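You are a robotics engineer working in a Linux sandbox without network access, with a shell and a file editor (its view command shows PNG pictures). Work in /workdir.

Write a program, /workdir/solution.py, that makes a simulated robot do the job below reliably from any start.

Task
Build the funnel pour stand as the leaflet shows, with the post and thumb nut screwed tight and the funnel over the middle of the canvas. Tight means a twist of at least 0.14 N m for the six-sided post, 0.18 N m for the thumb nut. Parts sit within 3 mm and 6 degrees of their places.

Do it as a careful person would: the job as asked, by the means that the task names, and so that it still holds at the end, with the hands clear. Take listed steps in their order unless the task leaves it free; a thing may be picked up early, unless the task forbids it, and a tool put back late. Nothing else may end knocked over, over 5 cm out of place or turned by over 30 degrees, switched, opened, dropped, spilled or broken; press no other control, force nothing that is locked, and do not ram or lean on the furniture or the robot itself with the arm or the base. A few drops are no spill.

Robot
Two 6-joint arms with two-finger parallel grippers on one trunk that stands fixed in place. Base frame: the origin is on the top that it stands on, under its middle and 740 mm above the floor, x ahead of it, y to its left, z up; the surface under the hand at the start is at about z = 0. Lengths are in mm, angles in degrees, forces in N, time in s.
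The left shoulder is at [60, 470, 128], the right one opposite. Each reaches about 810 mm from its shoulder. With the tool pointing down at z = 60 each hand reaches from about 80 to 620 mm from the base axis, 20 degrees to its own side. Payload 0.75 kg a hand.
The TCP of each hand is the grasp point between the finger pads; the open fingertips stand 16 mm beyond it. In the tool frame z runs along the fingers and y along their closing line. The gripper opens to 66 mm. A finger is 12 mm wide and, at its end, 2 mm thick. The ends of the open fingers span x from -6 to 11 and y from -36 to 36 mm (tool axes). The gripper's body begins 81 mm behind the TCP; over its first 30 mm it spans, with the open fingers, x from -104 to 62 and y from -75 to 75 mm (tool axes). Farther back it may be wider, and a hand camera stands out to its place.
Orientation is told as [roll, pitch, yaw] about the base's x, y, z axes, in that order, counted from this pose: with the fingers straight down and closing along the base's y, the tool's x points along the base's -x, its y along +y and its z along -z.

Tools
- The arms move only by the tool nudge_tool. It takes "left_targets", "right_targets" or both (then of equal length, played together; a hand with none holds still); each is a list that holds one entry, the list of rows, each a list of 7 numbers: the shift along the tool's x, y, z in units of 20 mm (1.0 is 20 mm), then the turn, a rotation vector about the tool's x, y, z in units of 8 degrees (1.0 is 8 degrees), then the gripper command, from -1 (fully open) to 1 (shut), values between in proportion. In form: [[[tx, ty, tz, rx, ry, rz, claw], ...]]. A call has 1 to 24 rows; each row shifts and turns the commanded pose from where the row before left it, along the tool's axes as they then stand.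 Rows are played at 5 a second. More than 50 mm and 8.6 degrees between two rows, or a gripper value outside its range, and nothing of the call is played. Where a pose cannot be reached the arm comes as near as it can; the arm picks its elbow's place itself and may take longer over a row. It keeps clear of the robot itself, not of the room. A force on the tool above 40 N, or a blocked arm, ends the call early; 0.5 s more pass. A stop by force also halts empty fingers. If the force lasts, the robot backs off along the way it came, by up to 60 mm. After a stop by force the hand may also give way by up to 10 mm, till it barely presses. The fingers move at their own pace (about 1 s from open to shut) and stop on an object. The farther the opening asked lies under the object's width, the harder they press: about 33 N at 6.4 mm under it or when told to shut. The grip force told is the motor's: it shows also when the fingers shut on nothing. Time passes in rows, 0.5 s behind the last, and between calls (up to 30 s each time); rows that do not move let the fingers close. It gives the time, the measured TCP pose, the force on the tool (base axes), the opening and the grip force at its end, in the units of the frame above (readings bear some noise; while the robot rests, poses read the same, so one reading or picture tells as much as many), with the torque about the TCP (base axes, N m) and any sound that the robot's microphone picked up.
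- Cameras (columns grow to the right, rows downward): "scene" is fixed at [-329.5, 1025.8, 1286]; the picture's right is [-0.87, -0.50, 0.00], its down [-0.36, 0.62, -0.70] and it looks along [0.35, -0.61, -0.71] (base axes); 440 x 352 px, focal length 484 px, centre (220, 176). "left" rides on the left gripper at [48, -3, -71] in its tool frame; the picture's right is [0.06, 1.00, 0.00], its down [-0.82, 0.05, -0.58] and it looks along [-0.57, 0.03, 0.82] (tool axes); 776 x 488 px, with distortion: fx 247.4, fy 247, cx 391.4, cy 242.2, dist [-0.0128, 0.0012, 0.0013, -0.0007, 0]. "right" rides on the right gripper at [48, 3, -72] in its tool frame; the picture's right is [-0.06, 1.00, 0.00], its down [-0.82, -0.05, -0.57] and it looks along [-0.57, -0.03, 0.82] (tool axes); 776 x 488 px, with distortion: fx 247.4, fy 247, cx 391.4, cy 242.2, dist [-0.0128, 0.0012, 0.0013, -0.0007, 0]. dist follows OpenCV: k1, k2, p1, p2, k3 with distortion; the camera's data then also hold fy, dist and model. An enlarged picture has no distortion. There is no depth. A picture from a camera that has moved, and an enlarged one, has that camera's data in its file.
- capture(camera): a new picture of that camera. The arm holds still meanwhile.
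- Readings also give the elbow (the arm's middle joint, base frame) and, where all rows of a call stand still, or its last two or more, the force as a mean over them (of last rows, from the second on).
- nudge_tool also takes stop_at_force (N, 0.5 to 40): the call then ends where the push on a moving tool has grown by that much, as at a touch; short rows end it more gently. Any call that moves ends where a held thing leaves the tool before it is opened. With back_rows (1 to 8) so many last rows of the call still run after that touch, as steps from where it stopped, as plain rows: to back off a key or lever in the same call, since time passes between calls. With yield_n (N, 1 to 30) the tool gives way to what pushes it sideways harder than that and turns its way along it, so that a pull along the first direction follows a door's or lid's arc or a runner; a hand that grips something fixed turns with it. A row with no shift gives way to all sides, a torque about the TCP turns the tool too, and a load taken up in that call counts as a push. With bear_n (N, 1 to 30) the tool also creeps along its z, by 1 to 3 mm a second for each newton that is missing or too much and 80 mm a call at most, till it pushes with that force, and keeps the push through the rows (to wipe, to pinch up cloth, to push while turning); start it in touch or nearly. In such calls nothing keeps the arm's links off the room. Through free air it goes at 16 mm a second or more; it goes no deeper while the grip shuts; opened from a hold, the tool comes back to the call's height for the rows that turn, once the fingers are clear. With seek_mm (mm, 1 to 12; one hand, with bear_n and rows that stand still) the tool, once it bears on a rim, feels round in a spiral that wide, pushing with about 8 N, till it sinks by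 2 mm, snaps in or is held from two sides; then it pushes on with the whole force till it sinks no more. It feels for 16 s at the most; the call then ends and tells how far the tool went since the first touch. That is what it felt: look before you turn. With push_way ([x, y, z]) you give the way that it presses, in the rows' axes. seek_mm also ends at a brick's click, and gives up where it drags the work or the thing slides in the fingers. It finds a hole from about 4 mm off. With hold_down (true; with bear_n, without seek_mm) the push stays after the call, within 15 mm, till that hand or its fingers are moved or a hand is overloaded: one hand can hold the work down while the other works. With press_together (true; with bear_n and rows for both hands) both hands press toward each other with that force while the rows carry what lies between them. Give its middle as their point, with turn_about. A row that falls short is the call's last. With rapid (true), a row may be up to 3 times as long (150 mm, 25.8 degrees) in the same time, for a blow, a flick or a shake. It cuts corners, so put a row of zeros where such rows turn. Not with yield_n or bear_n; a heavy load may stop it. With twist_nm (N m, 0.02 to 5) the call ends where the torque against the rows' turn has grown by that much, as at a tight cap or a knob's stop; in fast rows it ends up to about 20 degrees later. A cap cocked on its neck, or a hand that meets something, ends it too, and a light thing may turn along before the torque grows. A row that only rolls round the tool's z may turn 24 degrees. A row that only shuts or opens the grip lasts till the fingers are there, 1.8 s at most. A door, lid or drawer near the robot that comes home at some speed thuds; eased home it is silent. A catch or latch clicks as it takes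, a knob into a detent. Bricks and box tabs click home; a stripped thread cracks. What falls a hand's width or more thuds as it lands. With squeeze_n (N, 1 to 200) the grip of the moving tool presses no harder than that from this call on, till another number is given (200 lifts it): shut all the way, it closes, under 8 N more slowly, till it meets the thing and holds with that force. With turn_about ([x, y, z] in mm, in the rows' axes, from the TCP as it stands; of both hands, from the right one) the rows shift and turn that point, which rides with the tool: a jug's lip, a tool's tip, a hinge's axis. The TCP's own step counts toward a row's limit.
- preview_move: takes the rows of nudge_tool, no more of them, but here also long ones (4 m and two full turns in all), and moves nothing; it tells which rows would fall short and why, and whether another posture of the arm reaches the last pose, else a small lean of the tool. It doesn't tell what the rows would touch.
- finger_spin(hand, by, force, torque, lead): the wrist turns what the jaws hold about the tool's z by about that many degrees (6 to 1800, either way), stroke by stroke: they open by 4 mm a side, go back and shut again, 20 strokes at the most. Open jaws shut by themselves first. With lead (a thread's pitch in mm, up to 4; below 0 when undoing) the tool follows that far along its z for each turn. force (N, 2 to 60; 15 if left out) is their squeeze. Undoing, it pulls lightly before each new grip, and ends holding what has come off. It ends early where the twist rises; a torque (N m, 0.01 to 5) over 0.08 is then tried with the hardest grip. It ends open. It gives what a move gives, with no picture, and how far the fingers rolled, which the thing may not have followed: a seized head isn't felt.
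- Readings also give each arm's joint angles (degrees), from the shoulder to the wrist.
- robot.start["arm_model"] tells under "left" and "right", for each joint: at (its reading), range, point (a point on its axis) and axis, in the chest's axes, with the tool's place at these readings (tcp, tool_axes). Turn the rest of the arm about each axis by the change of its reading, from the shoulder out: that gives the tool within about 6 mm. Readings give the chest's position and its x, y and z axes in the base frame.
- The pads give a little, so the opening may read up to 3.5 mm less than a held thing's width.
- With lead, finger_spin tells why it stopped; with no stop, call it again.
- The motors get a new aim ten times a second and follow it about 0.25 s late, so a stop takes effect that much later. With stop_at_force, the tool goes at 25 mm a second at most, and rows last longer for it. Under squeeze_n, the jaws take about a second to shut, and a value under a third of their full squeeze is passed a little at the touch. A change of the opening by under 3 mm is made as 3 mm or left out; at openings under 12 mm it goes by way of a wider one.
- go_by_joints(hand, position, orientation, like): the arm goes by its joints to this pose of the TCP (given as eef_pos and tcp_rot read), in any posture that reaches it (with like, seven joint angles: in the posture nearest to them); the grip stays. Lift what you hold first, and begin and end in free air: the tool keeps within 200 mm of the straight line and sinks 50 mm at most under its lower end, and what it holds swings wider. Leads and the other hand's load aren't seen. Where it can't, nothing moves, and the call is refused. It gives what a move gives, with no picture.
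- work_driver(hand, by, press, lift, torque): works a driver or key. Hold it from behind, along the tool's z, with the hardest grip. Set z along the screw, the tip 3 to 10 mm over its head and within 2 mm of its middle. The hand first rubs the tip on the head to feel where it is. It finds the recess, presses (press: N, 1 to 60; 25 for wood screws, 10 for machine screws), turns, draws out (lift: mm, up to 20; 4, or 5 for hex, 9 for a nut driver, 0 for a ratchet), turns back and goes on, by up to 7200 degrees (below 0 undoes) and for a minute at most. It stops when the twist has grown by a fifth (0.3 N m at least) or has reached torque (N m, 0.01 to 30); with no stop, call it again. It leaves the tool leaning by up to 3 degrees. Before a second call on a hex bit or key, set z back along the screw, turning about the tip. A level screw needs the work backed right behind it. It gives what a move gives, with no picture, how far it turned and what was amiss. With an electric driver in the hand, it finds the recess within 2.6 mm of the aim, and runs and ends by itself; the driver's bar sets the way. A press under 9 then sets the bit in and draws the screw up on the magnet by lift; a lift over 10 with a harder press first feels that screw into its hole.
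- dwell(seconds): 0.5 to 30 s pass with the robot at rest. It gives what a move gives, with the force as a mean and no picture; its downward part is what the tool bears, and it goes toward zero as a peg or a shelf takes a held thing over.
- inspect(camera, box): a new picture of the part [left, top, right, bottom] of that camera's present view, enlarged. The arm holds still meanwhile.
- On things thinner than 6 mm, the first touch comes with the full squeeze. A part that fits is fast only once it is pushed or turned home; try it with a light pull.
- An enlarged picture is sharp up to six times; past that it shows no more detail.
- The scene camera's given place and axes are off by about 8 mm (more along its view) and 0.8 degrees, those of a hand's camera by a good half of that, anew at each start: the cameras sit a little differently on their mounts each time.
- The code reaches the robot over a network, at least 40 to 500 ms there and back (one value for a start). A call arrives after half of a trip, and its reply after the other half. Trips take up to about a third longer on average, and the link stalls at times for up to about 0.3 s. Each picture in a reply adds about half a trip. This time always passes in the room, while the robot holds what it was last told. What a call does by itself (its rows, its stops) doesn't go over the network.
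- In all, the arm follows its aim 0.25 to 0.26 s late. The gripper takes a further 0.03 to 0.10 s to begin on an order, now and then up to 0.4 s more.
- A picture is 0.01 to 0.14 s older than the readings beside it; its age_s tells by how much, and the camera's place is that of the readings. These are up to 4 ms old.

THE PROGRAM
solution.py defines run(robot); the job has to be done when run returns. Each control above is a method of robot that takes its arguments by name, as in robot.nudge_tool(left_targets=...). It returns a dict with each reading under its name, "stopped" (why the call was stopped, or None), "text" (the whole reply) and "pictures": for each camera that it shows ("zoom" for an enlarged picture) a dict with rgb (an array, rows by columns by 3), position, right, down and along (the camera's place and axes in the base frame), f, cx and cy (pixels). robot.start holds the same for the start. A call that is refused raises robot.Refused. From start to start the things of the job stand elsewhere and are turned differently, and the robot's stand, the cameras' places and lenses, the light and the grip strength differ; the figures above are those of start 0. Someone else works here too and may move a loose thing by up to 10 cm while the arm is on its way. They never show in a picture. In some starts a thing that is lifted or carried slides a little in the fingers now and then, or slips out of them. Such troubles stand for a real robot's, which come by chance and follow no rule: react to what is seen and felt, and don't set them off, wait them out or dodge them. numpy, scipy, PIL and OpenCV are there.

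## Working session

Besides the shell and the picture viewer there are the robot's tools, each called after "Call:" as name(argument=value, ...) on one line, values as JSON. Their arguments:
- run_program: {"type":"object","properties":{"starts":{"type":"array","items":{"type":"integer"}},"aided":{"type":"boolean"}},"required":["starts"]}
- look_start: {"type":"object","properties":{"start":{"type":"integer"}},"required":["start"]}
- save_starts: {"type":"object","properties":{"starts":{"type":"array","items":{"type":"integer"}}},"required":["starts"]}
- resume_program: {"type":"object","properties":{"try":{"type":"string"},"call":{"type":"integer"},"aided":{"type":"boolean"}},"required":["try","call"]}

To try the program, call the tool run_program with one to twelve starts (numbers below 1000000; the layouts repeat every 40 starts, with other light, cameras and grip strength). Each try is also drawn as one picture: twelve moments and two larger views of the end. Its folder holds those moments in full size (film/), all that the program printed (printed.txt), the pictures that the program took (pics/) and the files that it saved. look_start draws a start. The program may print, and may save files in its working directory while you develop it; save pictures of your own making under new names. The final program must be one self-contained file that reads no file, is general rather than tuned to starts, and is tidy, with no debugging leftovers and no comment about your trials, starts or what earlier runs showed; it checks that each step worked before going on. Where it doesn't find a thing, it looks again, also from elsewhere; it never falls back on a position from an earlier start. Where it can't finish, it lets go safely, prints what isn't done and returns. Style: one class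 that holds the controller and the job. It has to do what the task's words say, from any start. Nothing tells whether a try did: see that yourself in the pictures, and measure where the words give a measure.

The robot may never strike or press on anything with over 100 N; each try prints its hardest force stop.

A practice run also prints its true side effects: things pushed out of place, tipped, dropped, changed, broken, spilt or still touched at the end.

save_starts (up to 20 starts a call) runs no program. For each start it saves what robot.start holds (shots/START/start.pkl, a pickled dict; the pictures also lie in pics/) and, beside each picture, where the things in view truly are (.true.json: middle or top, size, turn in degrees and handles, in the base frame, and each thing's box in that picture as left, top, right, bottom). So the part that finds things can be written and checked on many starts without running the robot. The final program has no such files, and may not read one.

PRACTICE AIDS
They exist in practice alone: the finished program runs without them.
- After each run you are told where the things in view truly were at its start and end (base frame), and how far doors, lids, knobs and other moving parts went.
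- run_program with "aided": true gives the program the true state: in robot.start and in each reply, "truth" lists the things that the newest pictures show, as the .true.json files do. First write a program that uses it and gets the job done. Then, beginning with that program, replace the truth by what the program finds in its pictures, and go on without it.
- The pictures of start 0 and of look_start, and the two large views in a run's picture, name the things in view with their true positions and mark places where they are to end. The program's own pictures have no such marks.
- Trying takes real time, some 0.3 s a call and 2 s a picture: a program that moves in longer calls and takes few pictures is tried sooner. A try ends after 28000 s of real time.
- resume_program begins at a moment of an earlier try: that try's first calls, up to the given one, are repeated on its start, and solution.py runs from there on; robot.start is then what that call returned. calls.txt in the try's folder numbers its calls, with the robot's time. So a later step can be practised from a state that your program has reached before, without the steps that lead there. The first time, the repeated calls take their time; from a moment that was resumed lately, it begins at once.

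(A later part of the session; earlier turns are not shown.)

```bash
cd /workdir; ls; wc -l src/*
```

```text
dev
pics
runs
shots
solution.py
src
src_032
src_033
src_035
src_041
start0
   214 src/a_geometry.py
   115 src/b_shapes.py
   103 src/c_parts.py
   175 src/d_vision.py
   249 src/e_find.py
   388 src/f_plan.py
   794 src/m_control.py
  2038 total
```

```bash
cd /workdir; cat src/a_geometry.py src/f_plan.py
```

```text
"""Builds the funnel pour stand with two arms, guided by the hand cameras.

Lengths are in mm, angles in degrees, forces in N. A pose is a 4 x 4 matrix.
"""
from functools import cache
from types import SimpleNamespace as Record

import cv2
import numpy as np
from scipy import ndimage
from scipy.spatial import ConvexHull, cKDTree
from scipy.spatial.transform import Rotation

X, Y, Z = np.eye(3)
STAR = np.r_[np.eye(3), -np.eye(3)]
RAD = np.pi / 180


# ---------------------------------------------------------------- rigid motions

def length(v):
    return np.linalg.norm(v, axis=-1)


def unit(v):
    v = np.asarray(v, float)
    return v / np.maximum(length(v), 1e-12)[..., None]


def dot(a, b):
    return np.einsum("...i,...i->...", a, b)


def angle(a, b):
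    return np.arccos(np.clip(dot(unit(a), unit(b)), -1, 1)) / RAD


def wrap(degrees, period=360):
    return (degrees + period / 2) % period - period / 2


def heading(v):
    return np.arctan2(v[..., 1], v[..., 0]) / RAD


def ramp(value, low, high):
    return np.clip((value - low) / (high - low), 0, 1)


def frame(axes=np.eye(3), origin=(0, 0, 0)):
    axes, origin = np.asarray(axes, float), np.asarray(origin, float)
    pose = np.zeros(np.broadcast_shapes(axes.shape[:-2], origin.shape[:-1]) + (4, 4))
    pose[..., :3, :3], pose[..., :3, 3], pose[..., 3, 3] = axes, origin, 1
    return pose


def shift(by):
    return frame(origin=by)


def turn(axis, degrees):
    """The rotation about an axis through the origin; one for each angle given."""
    cross = np.cross(np.eye(3), unit(axis))
    a = np.asarray(degrees, float)[..., None, None] * RAD
    return frame(np.eye(3) + np.sin(a) * cross + (1 - np.cos(a)) * cross @ cross)


def turn_about(point, axis, degrees):
    return shift(point) @ turn(axis, degrees) @ shift(-np.asarray(point))


def swing(a, b):
    """The least rotation that takes direction a to direction b."""
    return turn(np.cross(a, b), angle(a, b))


def motion(twist):
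    """The pose given by a shift and a rotation vector."""
    return shift(twist[:3]) @ turn(twist[3:], length(twist[3:]))


def twist_of(pose):
    return np.r_[pose[:3, 3], Rotation.from_matrix(pose[:3, :3]).as_rotvec(degrees=True)]


def inverse(pose):
    axes = np.swapaxes(pose[..., :3, :3], -1, -2)
    return frame(axes, -(axes @ pose[..., :3, 3:])[..., 0])


def apply(pose, points):
    return np.asarray(points, float) @ pose[:3, :3].T + pose[:3, 3]


def between(a, b, share):
    """The pose that lies the given share of the way from a to b."""
    return a @ motion(twist_of(inverse(a) @ b) * share)


def twists(pose):
    """Columns: what unit shifts along, and turns about, the pose's axes are in the base frame."""
    axes, origin = pose[:3, :3], pose[:3, 3]
    return np.block([[axes, np.cross(origin, axes.T).T * RAD], [np.zeros((3, 3)), axes * RAD]])


def steps(low, high, size):
    return np.arange(low, high + size / 2, size)


def grid(*axes):
    return np.stack(np.meshgrid(*axes, indexing="ij"), -1)


# ---------------------------------------------------------------- arms

DOWN = turn(Y, 180)
JOINTS = [0, 1, 3, 4, 5, 6]
ERROR_SPREAD = np.repeat([2.5, 2.5, 5, 0.3, 1.5, 0.5], 3) + 7 * (np.arange(18) == 14)


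def read_pose(reply, hand):
    axes = Rotation.from_euler("xyz", reply[hand + "_tcp_rot"], degrees=True).as_matrix()
    return frame(axes, reply[hand + "_eef_pos"]) @ DOWN


def camera_pose(picture):
    axes = np.array([picture["right"], picture["down"], picture["along"]]).T
    return frame(Rotation.from_matrix(axes).as_matrix(), picture["position"])


def camera_lens(picture):
    return Record(size=np.array(picture["rgb"].shape[1::-1]), centre=np.array([picture["cx"], picture["cy"]]),
                  focus=np.array([picture["f"], picture.get("fy", picture["f"])]), dist=picture.get("dist", np.zeros(5)))


def make_arm(start, hand):
    """An arm's measures, its errors (none known yet) and its state."""
    model, picture = start["arm_model"][hand], start["pictures"][hand]
    _, shoulder, elbow, _, wrist, _ = np.array(model["point"])[JOINTS]
    tcp, upper = np.array(model["tcp"]), elbow - shoulder
    sense = np.array([1, 1, 1, 1, 1, 1] if model["axis"][0][2] > 0 else [-1, 1, 1, -1, 1, -1])
    arm = Record(
        hand=hand, side=np.sign(shoulder[1]), shoulder=shoulder + start["chest position"],
        links=length(np.array([upper, wrist - elbow, tcp - wrist])),
        crank=np.arctan2(length(upper[:2]), upper[2]) / RAD - model["at"][1],
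        limits=np.sort(np.array(model["range"])[JOINTS] * sense[:, None]),
        told_mount=inverse(read_pose(start, hand)) @ camera_pose(picture), lens=camera_lens(picture),
        tint=np.zeros(3), play=np.zeros(6), claw=-1.0, parked=False, held=None, grip=None, width=0, source=None)
    set_errors(arm, np.zeros(18))
    return arm


def set_errors(arm, errors):
    """Six joint offsets, the twist of the arm's foot and the twist of its camera on the mount."""
    arm.errors, arm.offsets = errors, errors[:6]
    arm.base = shift(arm.shoulder) @ motion(errors[6:12]) @ shift(-arm.shoulder)
    arm.mount = arm.told_mount @ motion(errors[12:])


def link_poses(arm, q):
    """The frames of the six joints and of the tool, for the angles q."""
    q = np.moveaxis(np.asarray(q, float), -1, 0)
    waist = shift(arm.shoulder) @ turn(Z, q[0])
    upper = waist @ turn(Y, q[1] + arm.crank)
    fore = upper @ shift(arm.links[0] * Z) @ turn(Y, q[2] - arm.crank)
    roll = fore @ shift(arm.links[1] * Z) @ turn(Z, q[3])
    wrist = roll @ turn(Y, q[4])
    flange = wrist @ turn(Z, q[5])
    return waist, upper, fore, roll, wrist, flange, flange @ shift(arm.links[2] * Z)


def told_tool(arm, q):
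    return link_poses(arm, q)[-1]


def told_joints(arm, pose):
    """The joint angles at which the tool reads the given pose or poses."""
    upper, fore, hand = arm.links
    wrist = pose[..., :3, 3] - hand * pose[..., :3, 2] - arm.shoulder
    span = length(wrist)
    bend = np.arccos(np.clip((span ** 2 - upper ** 2 - fore ** 2) / (2 * upper * fore), -1, 1))
    lean = (np.arctan2(length(wrist[..., :2]), wrist[..., 2])
            - np.arctan2(fore * np.sin(bend), upper + fore * np.cos(bend)))
    rest = turn(Y, -(lean + bend) / RAD) @ turn(Z, -heading(wrist)) @ pose
    return np.stack([heading(wrist), lean / RAD - arm.crank, bend / RAD + arm.crank, heading(rest[..., :3, 2]),
                     angle(rest[..., :3, 2], Z), heading(rest[..., 2, :3] * [-1, 1, 1])], -1)


def true_tool(arm, q):
    return arm.base @ told_tool(arm, q + arm.offsets)


def joints_for(arm, pose):
    """The joint readings at which the tool truly stands at the given pose or poses."""
    return told_joints(arm, inverse(arm.base) @ pose) - arm.offsets


def joint_slack(arm, q):
    """How far each joint's aim leads it for the arm's weight, and at most for its friction."""
    load = length(link_poses(arm, q)[3][..., :2, 3] - arm.shoulder[:2])[..., None] / 480
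    return (load * [0, -1.1, 0, 0, 0, 0] + [0, 0, -0.45, 0, 0, 0],
            load * [0, 0.75, 0, 0, 0, 0] + [0.12, 0, 0.26, 0.1, 0.18, 0.15])


def leeway(arm, q):
    """Degrees left before a joint's limit, the stretched elbow or the straight wrist."""
    bend = np.minimum(q[..., 2], q[..., 2] + arm.offsets[2]) - arm.crank
    ends = np.minimum(q - arm.limits[:, 0], arm.limits[:, 1] - q).min(-1)
    return np.minimum(ends, np.minimum(bend - 15, q[..., 4] - 10))


def tool_pose(point, yaw=0, lean=0, toward=0):
    """The tool turned by yaw from its home, then leant so that its tips point toward a heading."""
    return shift(point) @ turn(turn(Z, toward)[:3, 1], -lean) @ turn(Z, yaw) @ DOWN


# ---------------------------------------------------------------- room to move

BODY = np.array([[(-20, 20), (-75, 75), (-107, -81)], [(-32, 32), (-75, 75), (-109, -104)],
                 [(-35, 20), (-22, 22), (-140, -95)], [(-110, -35), (-22, 22), (-148, -103)],
                 [(40, 66), (-20, 20), (-104, -71)], [(-35, 35), (-35, 35), (-235, -140)]], float)
BODY_POINTS = np.vstack([grid(*(np.linspace(*ends, 4) for ends in box)).reshape(-1, 3) for box in BODY])
FINGER_PLANES = np.unique(ConvexHull(FINGER.corners).equations.round(5), axis=0)
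ROBOT = np.vstack([skin_points(rod(radius, 0, height), 12) + (x, y, 0) for x, y, radius, height in
                   ((0, 0, 58, 110), (-25, 0, 40, 260), (60, 470, 75, 190), (60, -470, 75, 190))])
BACK = shift(-45 * Z)
PINCH = 12
SIDES = turn(Z, steps(0, 270, 90)) @ shift([(75, 0, 0), (50, 0, 0)] * 2)


def make_scene(things, points):
    """What the hand has to keep clear of: the things that lie flat as a ground, all else as points."""
    flats = [thing for thing in things if thing.name in ("board", "pan")]
    points = np.vstack([points] + [apply(thing.pose, thing.skin[thing.skin[:, 2] > FLOOR + 1] if thing.name == "pan"
                                         else thing.skin) for thing in things if thing.name != "board"])
    return Record(flats=flats, points=points, tree=cKDTree(points))


def ground(scene, points):
    """The height of the table, the board or the pan's floor under each point."""
    height = np.zeros(len(points))
    for flat in scene.flats:
        over = (abs(apply(inverse(flat.pose), points)) < flat.shape.corners.max(0) + 2)[:, :2].all(1)
        height = np.maximum(height, over * min(flat.shape.corners[:, 2].max(), FLOOR))
    return height


def sunk(scene, thing):
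    """How far the thing would reach into the ground."""
    corners = apply(thing.pose, thing.shape.corners)
    foot = corners[corners[:, 2].argmin()]
    return ground(scene, np.array([foot, middle_of(thing)])).min() - foot[2]


def hand_distance(points, tool, gap):
    """How near the hand comes to the points, up to 25 mm."""
    points = apply(inverse(tool), points)
    points = points[(abs(points - (-22, 0, -110)) < (113, 100, 152)).all(1)]
    body = points[points[:, 2] < -46]
    body = (abs(body[:, None] - BODY.mean(2)) - np.ptp(BODY, axis=2) / 2).max(2).min(initial=25)
    points[:, 1] = abs(points[:, 1]) - gap / 2
    return min(body, (points @ FINGER_PLANES[:, :3].T + FINGER_PLANES[:, 3]).max(1).min(initial=25))


def clearance(scene, tool, gap):
    """How near the hand comes to the things around it, and to the ground."""
    finger = FINGER.corners + gap / 2 * Y
    corners = apply(tool, np.vstack([finger, finger * [1, -1, 1], BODY_POINTS]))
    corners = corners[corners[:, 2] < 40]
    return hand_distance(scene.points, tool, gap), (corners[:, 2] - ground(scene, corners)).min(initial=25)


def crowding(scene, gap, *tools, wanted=9):
    """The cost of too little room around the hand in any of these poses; infinite if it would touch."""
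    cost = 0
    for tool in tools:
        beside, below = clearance(scene, tool, gap)
        if min(beside, below) < 1.2:
            return np.inf
        cost = max(cost, (3 * max(1 - beside / wanted, 0)) ** 2 + max(3 - below, 0) ** 2)
    return cost


def strain(arm, *tools):
    """The cost of coming near the arm's limits in any of these poses; infinite out of reach."""
    joints = joints_for(arm, np.array(np.broadcast_arrays(*tools)))
    spare = np.where(np.ptp(joints, axis=0).max(-1) < 90, leeway(arm, joints).min(0), -1)
    return np.where(spare > 2, (np.maximum(18 - spare, 0) / 6) ** 2, np.inf)


def lean_of(tools):
    return angle(tools[..., :3, 2], -Z)


def cheapest(costs, extra):
    """The index at which the costs plus an extra cost, dearer to reckon, are least, and that sum."""
    best, least = None, np.inf
    for index in zip(*np.unravel_index(np.argsort(costs, axis=None), costs.shape)):
        if costs[index] >= least:
            break
        total = costs[index] + extra(*index)
        if total < least:
            best, least = index, total
    return best, least


def within_reach(arm, tool, spare=6):
    """The pose, leant outward and then drawn toward the shoulder as far as the stretched arm needs."""
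    for step in range(48):
        if joints_for(arm, tool)[2] - arm.crank + min(arm.offsets[2], 0) > 15 + spare:
            break
        inward = unit((arm.shoulder - tool[:3, 3]) * [1, 1, 0])
        tool = (turn_about(tool[:3, 3], np.cross(Z, inward), 2) if step < 8 else shift(8 * inward)) @ tool
    return tool


def widest_gap(scene, tool, gap):
    """How far beyond that gap the fingers can open, and draw back, without coming near anything."""
    def room(gap):
        return min(5, *clearance(scene, tool, gap), *clearance(scene, tool @ BACK, gap))

    least = room(gap) - 0.3
    while gap < OPEN and room(gap + 3) > least:
        gap = min(gap + 3, OPEN)
    return gap


def route(arm, scene, goal):
    """Joint angles that lead to the goal by the lowest way that leaves room, else by the roomiest; None if all touch."""
    load = apply(arm.grip, arm.held.skin[::3]) if arm.held else np.zeros((0, 3))

    def room(tool):
        points = apply(tool, load)
        return min(*clearance(scene, tool, arm.gap), scene.tree.query(points, distance_upper_bound=25)[0].min(initial=25),
                   (points[:, 2] - ground(scene, points)).min(initial=25))

    def climb(tool, height):
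        rises = np.linspace(0, height - tool[2, 3], 2 + int(abs(height - tool[2, 3]) / 60))[1:]
        return [within_reach(arm, shift(rise * Z) @ tool) for rise in rises if rise > 0]

    best, most, ends = None, -np.inf, (room(arm.tool), room(goal))
    for height in (0, 80, 110, 140, 170, 200, 230, 260, 300, 350):
        stages = [*climb(arm.tool, height), *climb(goal, height)[::-1], goal]
        corners = np.clip([arm.q, *joints_for(arm, np.array(stages))], *(arm.limits + (3, -3)).T)
        tools = true_tool(arm, np.vstack([np.linspace(a, b, 2 + int((abs(b - a) * (5, 4, 3, 2, 2, 1)).max() / 10))
                                          for a, b in zip(corners, corners[1:])]))
        gone = [length(tools[:, :3, 3] - end[:3, 3]) + angle(tools[:, :3, 0], end[:3, 0]) / 2 for end in (arm.tool, goal)]
        wanted = np.minimum(18, np.minimum(ends[0] + gone[0] / 7, ends[1] + gone[1] / 7) - 2)
        rooms = np.array([room(tool) for tool in tools])
        spare = (rooms - wanted).min() - height / 500
        if spare > most and (rooms > np.minimum(wanted - 2, 3)).all():
            best, most = list(corners[1:]), spare
        if most > -height / 500:
            break
    return best


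# ---------------------------------------------------------------- choosing poses

def sight(arm, point, yaw, lean, distance):
    """The tool pose from which the hand's camera has the point in the clear part of its picture."""
    tool = tool_pose((0, 0, 0), yaw, lean, yaw)
    return shift(point - apply(tool, arm.mount[:3, 3] + distance * unit((-0.2, 0, 1)))) @ tool


def plan_sight(arm, scene, blockers, marks, distance, eyes):
    """A pose near the present one that shows the marks well, and from another side than these eyes did."""
    point = marks.mean(0)
    tools = np.array([sight(arm, point, yaw, lean, distance * more)
                      for yaw in steps(0, 330, 30) for lean in (-10, 10, 25, 40) for more in (1, 1.25)])
    joints, rays = joints_for(arm, tools), (tools @ arm.mount)[:, :3, 3] - point
    costs = strain(arm, tools) + abs(joints - arm.q).max(1) / 100 + length(rays) / 100 + (angle(rays, Z) / 40) ** 2
    for eye in eyes:
        costs += (np.maximum(45 - angle(rays, eye - point), 0) / 10) ** 2

    def extra(k):
        hidden = ~in_sight(viewpoint(arm, joints[k], OPEN), marks, blockers)
        return hidden.sum() + crowding(scene, OPEN, tools[k], wanted=25)

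    best, _ = cheapest(costs, extra)
    return tools[best] if best else within_reach(arm, sight(arm, point, 0, 0, 400))


def plan_transfer(arm, scene, thing, seat, mouth):
    """The best grasp for moving a part onto a seat, and the tool's pose there; None if the arm can't."""
    grip = GRIPS[thing.name]
    picks, own = thing.pose @ grip.grasps, apply(thing.pose, thing.skin)
    costs = grip.costs + strain(arm, picks, picks @ BACK, shift(50 * Z) @ picks) + (lean_of(picks) / 40) ** 2
    usable = (costs < np.inf) & (lean_of(picks) < 80) & (abs(picks[:, 2, 1]) < 0.75)
    grasps, picks = grip.grasps[usable], picks[usable]
    places = seat @ turn(Z, np.arange(0, 360, grip.period or 15)) @ grasps[:, None]
    costs = (costs[usable, None] + strain(arm, places, shift((mouth + 18) * Z) @ places, places @ shift(-25 * Z))
             + (lean_of(places) / 35) ** 2 + (np.maximum(lean_of(places) - 55, 0) / 6) ** 2 * (mouth > 0))
    roll = joints_for(arm, places)[..., 5]
    costs += ((roll + 120) / 100) ** 2 if thing.name in THREADS and mouth else (roll / 200) ** 2

    @cache
    def taking(k):
        if hand_distance(own, picks[k], grip.wide) < 2:
            return np.inf
        return crowding(scene, grip.wide, picks[k], picks[k] @ shift(-20 * Z)) + crowding(scene, OPEN, picks[k] @ BACK) / 2

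    @cache
    def placing(*numbers):
        tool = np.reshape(numbers, (4, 4))
        return crowding(scene, grip.wide, tool, tool @ shift(-25 * Z), shift(mouth / 2 * Z) @ tool, shift(mouth * Z) @ tool,
                        wanted=6)

    best, cost = cheapest(costs, lambda k, n: taking(k) + (taking(k) < np.inf and placing(*places[k, n].round(3).flat)))
    return best and Record(arm=arm, pose=thing.pose, grasp=grasps[best[0]], place=places[best], seat=seat, cost=cost)


def best_plan(plans):
    return min(filter(None, plans), key=lambda plan: plan.cost, default=None)


def free_spots(scene, near, radius, count):
    """Level places with room for a thing of that radius and for the hand, best near the given point."""
    spots = grid(steps(140, 470, 15), steps(-450, 450, 15), [0]).reshape(-1, 3)
    levels = np.array([ground(scene, spots + (radius + 5) * way) for way in turn(Z, steps(0, 315, 45))[:, :3, 0]])
    spots[:, 2] = levels[0]
    room = cKDTree(scene.points[:, :2]).query(spots[:, :2])[0] - radius
    costs = length(spots - near) / 100 + (np.maximum(70 - room, 0) / 20) ** 2
    costs[(np.ptp(levels, axis=0) > 0) | (levels[0] >= FLOOR) | (room < 12)] = np.inf
    chosen = []
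    while len(chosen) < count and costs.min() < np.inf:
        chosen.append(spots[costs.argmin()])
        costs[length(spots - chosen[-1]) < 70] = np.inf
    return chosen


def rests_at(thing, spot, arm):
    """Poses in which a part can be left at the spot: standing, or lying with its top toward the arm."""
    return [shift(spot) @ resting(thing.shape, turn(Z, heading(arm.shoulder - spot) + yaw) @ turn(Y, tilt))
            for tilt in GRIPS[thing.name].rests for yaw in ((0, -70, 70) if tilt else (0,))]


def plan_move(arms, scene, thing, seat):
    """The best first move toward the seat: straight onto it, or to a rest where the part can be grasped anew."""
    def transfer(arms, pose, goal, mouth):
        twins = [pose] + [pose @ turn_about(thing.shape.middle, X, 180)] * (thing.name == "sleeve")
        return best_plan(plan_transfer(arm, scene, make_thing(thing.name, twin), goal, mouth) for arm in arms for twin in twins)

    best = transfer(arms, thing.pose, seat, GRIPS[thing.name].mouth)
    if best and best.cost < 12:
        return best
    for spot in free_spots(scene, middle_of(thing), thing.shape.radius, 5):
        arm = min(arms, key=lambda arm: length(arm.shoulder - spot))
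        for rest in rests_at(thing, spot, arm):
            first = transfer([arm], thing.pose, rest, 0)
            then = first and transfer(arms, rest, seat, GRIPS[thing.name].mouth)
            if then:
                first.cost += then.cost + 3
                best = best_plan([best, first])
        if best and best.cost < 18:
            break
    return best


def plan_put_aside(arm, scene):
    """A resting pose near by for the part that the arm holds, and the tool's pose there; None if there is none."""
    part, wide = arm.held, GRIPS[arm.held.name].wide
    for spot in free_spots(scene, middle_of(part), part.shape.radius, 8):
        rests = np.array([rest for yaw in steps(0, 330, 30) for rest in turn_about(spot, Z, yaw) @ rests_at(part, spot, arm)])
        rests = (rests[:, None] @ turn(Z, steps(0, 330, 30))).reshape(-1, 4, 4)
        places = rests @ inverse(arm.grip)
        best, _ = cheapest(strain(arm, places, places @ BACK) + (lean_of(places) / 20) ** 2,
                           lambda k: crowding(scene, wide, shift(3 * Z) @ places[k], places[k] @ BACK))
        if best:
            return rests[best], places[best]
    return None


def tool_at_seat(tool, grip, seat, period):
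    """The pose, turned least from the tool's, at which a part held with that grip sits on the seat."""
    tool = swing((tool @ grip)[:3, 2], seat[:3, 2]) @ tool
    if period:
        tool = turn(seat[:3, 2], -wrap(heading((inverse(seat) @ tool @ grip)[:3, 0]), period)) @ tool
    return shift(seat[:3, 3] - (tool @ grip)[:3, 3]) @ tool


def canvas_stances(pose, grasp, props, tilt, laying=False):
    """Two poses at a resting canvas: with the open lower finger at its edge, and holding it tilted on its farthest prop.

    The hand is too wide to lie level so near the table, so it comes at a tilt. Let go at a steep one, the canvas would slide.
    """
    way = unit(grasp[:3, 2] * [1, 1, 0])
    edge, prop = grasp[:3, 3] * [1, 1, 0] - PINCH * way, way * dot(apply(inverse(pose), props), way).max()
    return (pose @ turn_about(edge, np.cross(Z, way), tilt) @ shift((OPEN / 2 - 8) * Z) @ grasp,
            pose @ turn_about(prop, np.cross(Z, way), min(tilt, 20) if laying else tilt) @ grasp)


def riser_tops(seat):
    return apply(seat @ shift(-MIDDLE), (PINS[:, None] + 11.5 * turn(Z, steps(0, 330, 30))[:, :3, 0]).reshape(-1, 3))


def props_under(scene, canvas):
    """The points on which the canvas rests."""
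    corners = apply(canvas.pose, canvas.shape.corners)
    under = (abs(apply(inverse(canvas.pose), scene.points)) < (75, 50, 5)).all(1)
    return np.vstack([scene.points[under], corners[corners[:, 2] < ground(scene, corners) + 4]])


def plan_canvas(arm, scene, pose, props, seat):
    """The best pinch for moving the canvas from its props onto the risers, and the tilts; None if the arm can't."""
    choices = grid(steps(0, 270, 90), steps(-30, 30, 10), steps(-40, 40, 10), (-90, 90)).reshape(-1, 4)
    side, skew, aside, roll = choices[(choices[:, 0] % 180 > 0) | (abs(choices[:, 2]) < 30)].T
    grasps = (turn(Z, side) @ shift(np.c_[np.where(side % 180, -50, -75), aside, np.full(len(side), 8)])
              @ turn(Z, skew) @ shift(PINCH * X) @ turn(Y, 90) @ turn(Z, roll))

    def stance(poses, grasp, props, laying):
        options = [(pose, tilt) for pose in poses for tilt in steps(15, 30 if laying else 35, 5)]
        under, holding = np.swapaxes([canvas_stances(pose, grasp, props, tilt, laying) for pose, tilt in options], 0, 1)
        under = shift(-4 * Z) @ under
        costs = strain(arm, under, under @ BACK, holding, shift(40 * Z) @ holding) + [(tilt / 20) ** 2 for _, tilt in options]
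        best, cost = cheapest(costs, lambda k: crowding(scene, OPEN, under[k], under[k] @ BACK) + crowding(scene, 16, holding[k]))
        return best and options[best[0]], cost

    @cache
    def ends(k):
        pick, cost = stance([pose], grasps[k], props, False)
        place, more = stance([seat, seat @ turn(Z, 180)], grasps[k], riser_tops(seat), True) if pick else (None, 0)
        return Record(arm=arm, grasp=grasps[k], pick=pick, place=place, cost=costs[k] + cost + more)

    costs = (skew / 15) ** 2 + (aside / 20) ** 2
    best, _ = cheapest(costs, lambda k: ends(k).cost - costs[k])
    return best and ends(best[0])


def plan_shove(arms, scene, tools, move, gap, costs=0):
    """The arm, and the one of these tool poses, from which the move (in the base frame) is easiest to make."""
    costs = costs + (lean_of(tools) / 25) ** 2 + [strain(arm, tools, tools @ BACK, move @ tools) for arm in arms]
    best, _ = cheapest(costs, lambda _, k: crowding(scene, gap, tools[k], tools[k] @ BACK, move @ tools[k]))
    return best and Record(arm=arms[best[0]], tool=tools[best[1]], move=move, gap=gap)


def pan_strain(left, right, poses):
    """How hard the pins, the stud and the canvas's middle are to work at, for each place of the pan."""
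    def beyond(points, centre, limit, sign=1):
        places = (poses[..., None, :2, :2] @ np.atleast_2d(points)[:, :2, None])[..., 0] + poses[..., None, :2, 3]
        return np.maximum(sign * (length(places - centre[:2]) - limit), 0).max(-1)

    return ((beyond(STUD, right.shoulder, 485) / 15) ** 2 + (beyond(MIDDLE, right.shoulder, 525) / 30) ** 2
            + (beyond(PINS, left.shoulder, 555) / 30) ** 2
            + (beyond(PINS, np.zeros(2), 155, -1) / 15) ** 2 + (beyond(STUD, np.zeros(2), 190, -1) / 10) ** 2)


def plan_pan_place(left, right, pan, things, yaw):
    """The place, on a free straight way and turned little from that yaw, at which both arms can do their work best."""
    low = np.vstack([ROBOT] + [apply(thing.pose, thing.skin) for thing in things])
    low = low[(low[:, 2] < 25) & (length(low - pan.pose[:3, 3]) < 420)]
    moves = grid(steps(-240, 60, 5), steps(-80, 80, 4), steps(-20, 20, 5)).reshape(-1, 3)
    poses = shift(moves * [1, 1, 0]) @ pan.pose @ turn(Z, moves[:, 2])

    def room(pose):
        return abs(apply(inverse(pose), low)[:, :2]).max(1).min() - 110

    def extra(k):
        way = length(moves[k] * [1, 1, 2])
        for share in (1, 0.5, 0.25, 0.75, 0.1):
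            if room(between(pan.pose, poses[k], share)) < min(10, now + share * way / 8 - 1):
                return np.inf
        return 0

    now = room(pan.pose)
    costs = (pan_strain(left, right, poses) + length(moves * [1, 1, 4]) / 80 + 0.5 * moves.any(1)
             + np.maximum(abs(wrap(heading(poses[:, :3, 0]) - yaw)) - 20, 0) ** 2)
    return poses[cheapest(costs, extra)[0]]


def plan_drag(arms, scene, pan, goal):
    """The best pinch on the rim for sliding the pan to the goal: where the force has to act, and pulling if it can."""
    side, along, spin, lean = grid(steps(0, 270, 90), steps(-90, 90, 10), (0, 180), steps(-30, 30, 15)).reshape(-1, 4).T
    tips = turn(Z, side) @ shift(np.c_[along, np.full(len(side), 108.5), 12.5 + abs(lean) / 12])
    tools, move = pan.pose @ tips @ turn(Z, spin) @ turn(Y, lean) @ DOWN @ shift(-13.5 * Z), goal @ inverse(pan.pose)
    twist, spots = twist_of(inverse(pan.pose) @ goal), tips[:, :2, 3]
    way = unit(twist[:2])
    aside = spots @ [way[1], -way[0]] - 85 ** 2 * twist[5] * RAD / max(length(twist[:2]), 5)
    costs = (aside / 15) ** 2 + 1.5 * (spots @ way < 0) + 99 * (length((move @ tools)[:, :2, 3]) < 145)
    return plan_shove(arms, scene, tools, move, 24, costs)


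def standing_out(pose, goal):
    """How far each side of the canvas stands out from the goal, at two points."""
    return np.array([apply(inverse(goal @ side) @ pose @ side, [-30 * Y, 30 * Y])[:, 0] for side in SIDES])


def plan_push(arms, scene, side, start, beyond):
    """Two open fingertips that push from so far outside of where a side of the canvas belongs to so far beyond it."""
    spin, lean = grid((180, 0), steps(0, 45, 15)).reshape(-1, 2).T
    tools = shift(7 * Z) @ turn(Y, lean) @ turn(Z, spin) @ DOWN @ shift(-16 * Z)
    edges = np.linspace(*FINGER.ends.swapaxes(0, 1), 120).reshape(-1, 3)
    fronts = np.array([points[points[:, 2] < 16, 0].min() for points in (apply(tool, edges) for tool in tools)])
    tools = side @ shift(np.outer(start - fronts, X)) @ tools
    return plan_shove(arms, scene, tools, shift(-(start + beyond) * side[:3, 0]), 56, spin == 0)


def plan_ring_turn(arms, scene, pose, height, move):
    """A grip round the ring arm's ring, or round the funnel at that height in it, for making the move."""
    spin, lean = grid((0, 180), steps(-30, 30, 15)).reshape(-1, 2).T
    tools = pose @ shift((105, 0, height)) @ turn(Z, spin) @ turn(Y, lean) @ DOWN @ shift(-12 * Z)
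    return plan_shove(arms, scene, tools, move, OPEN)
```

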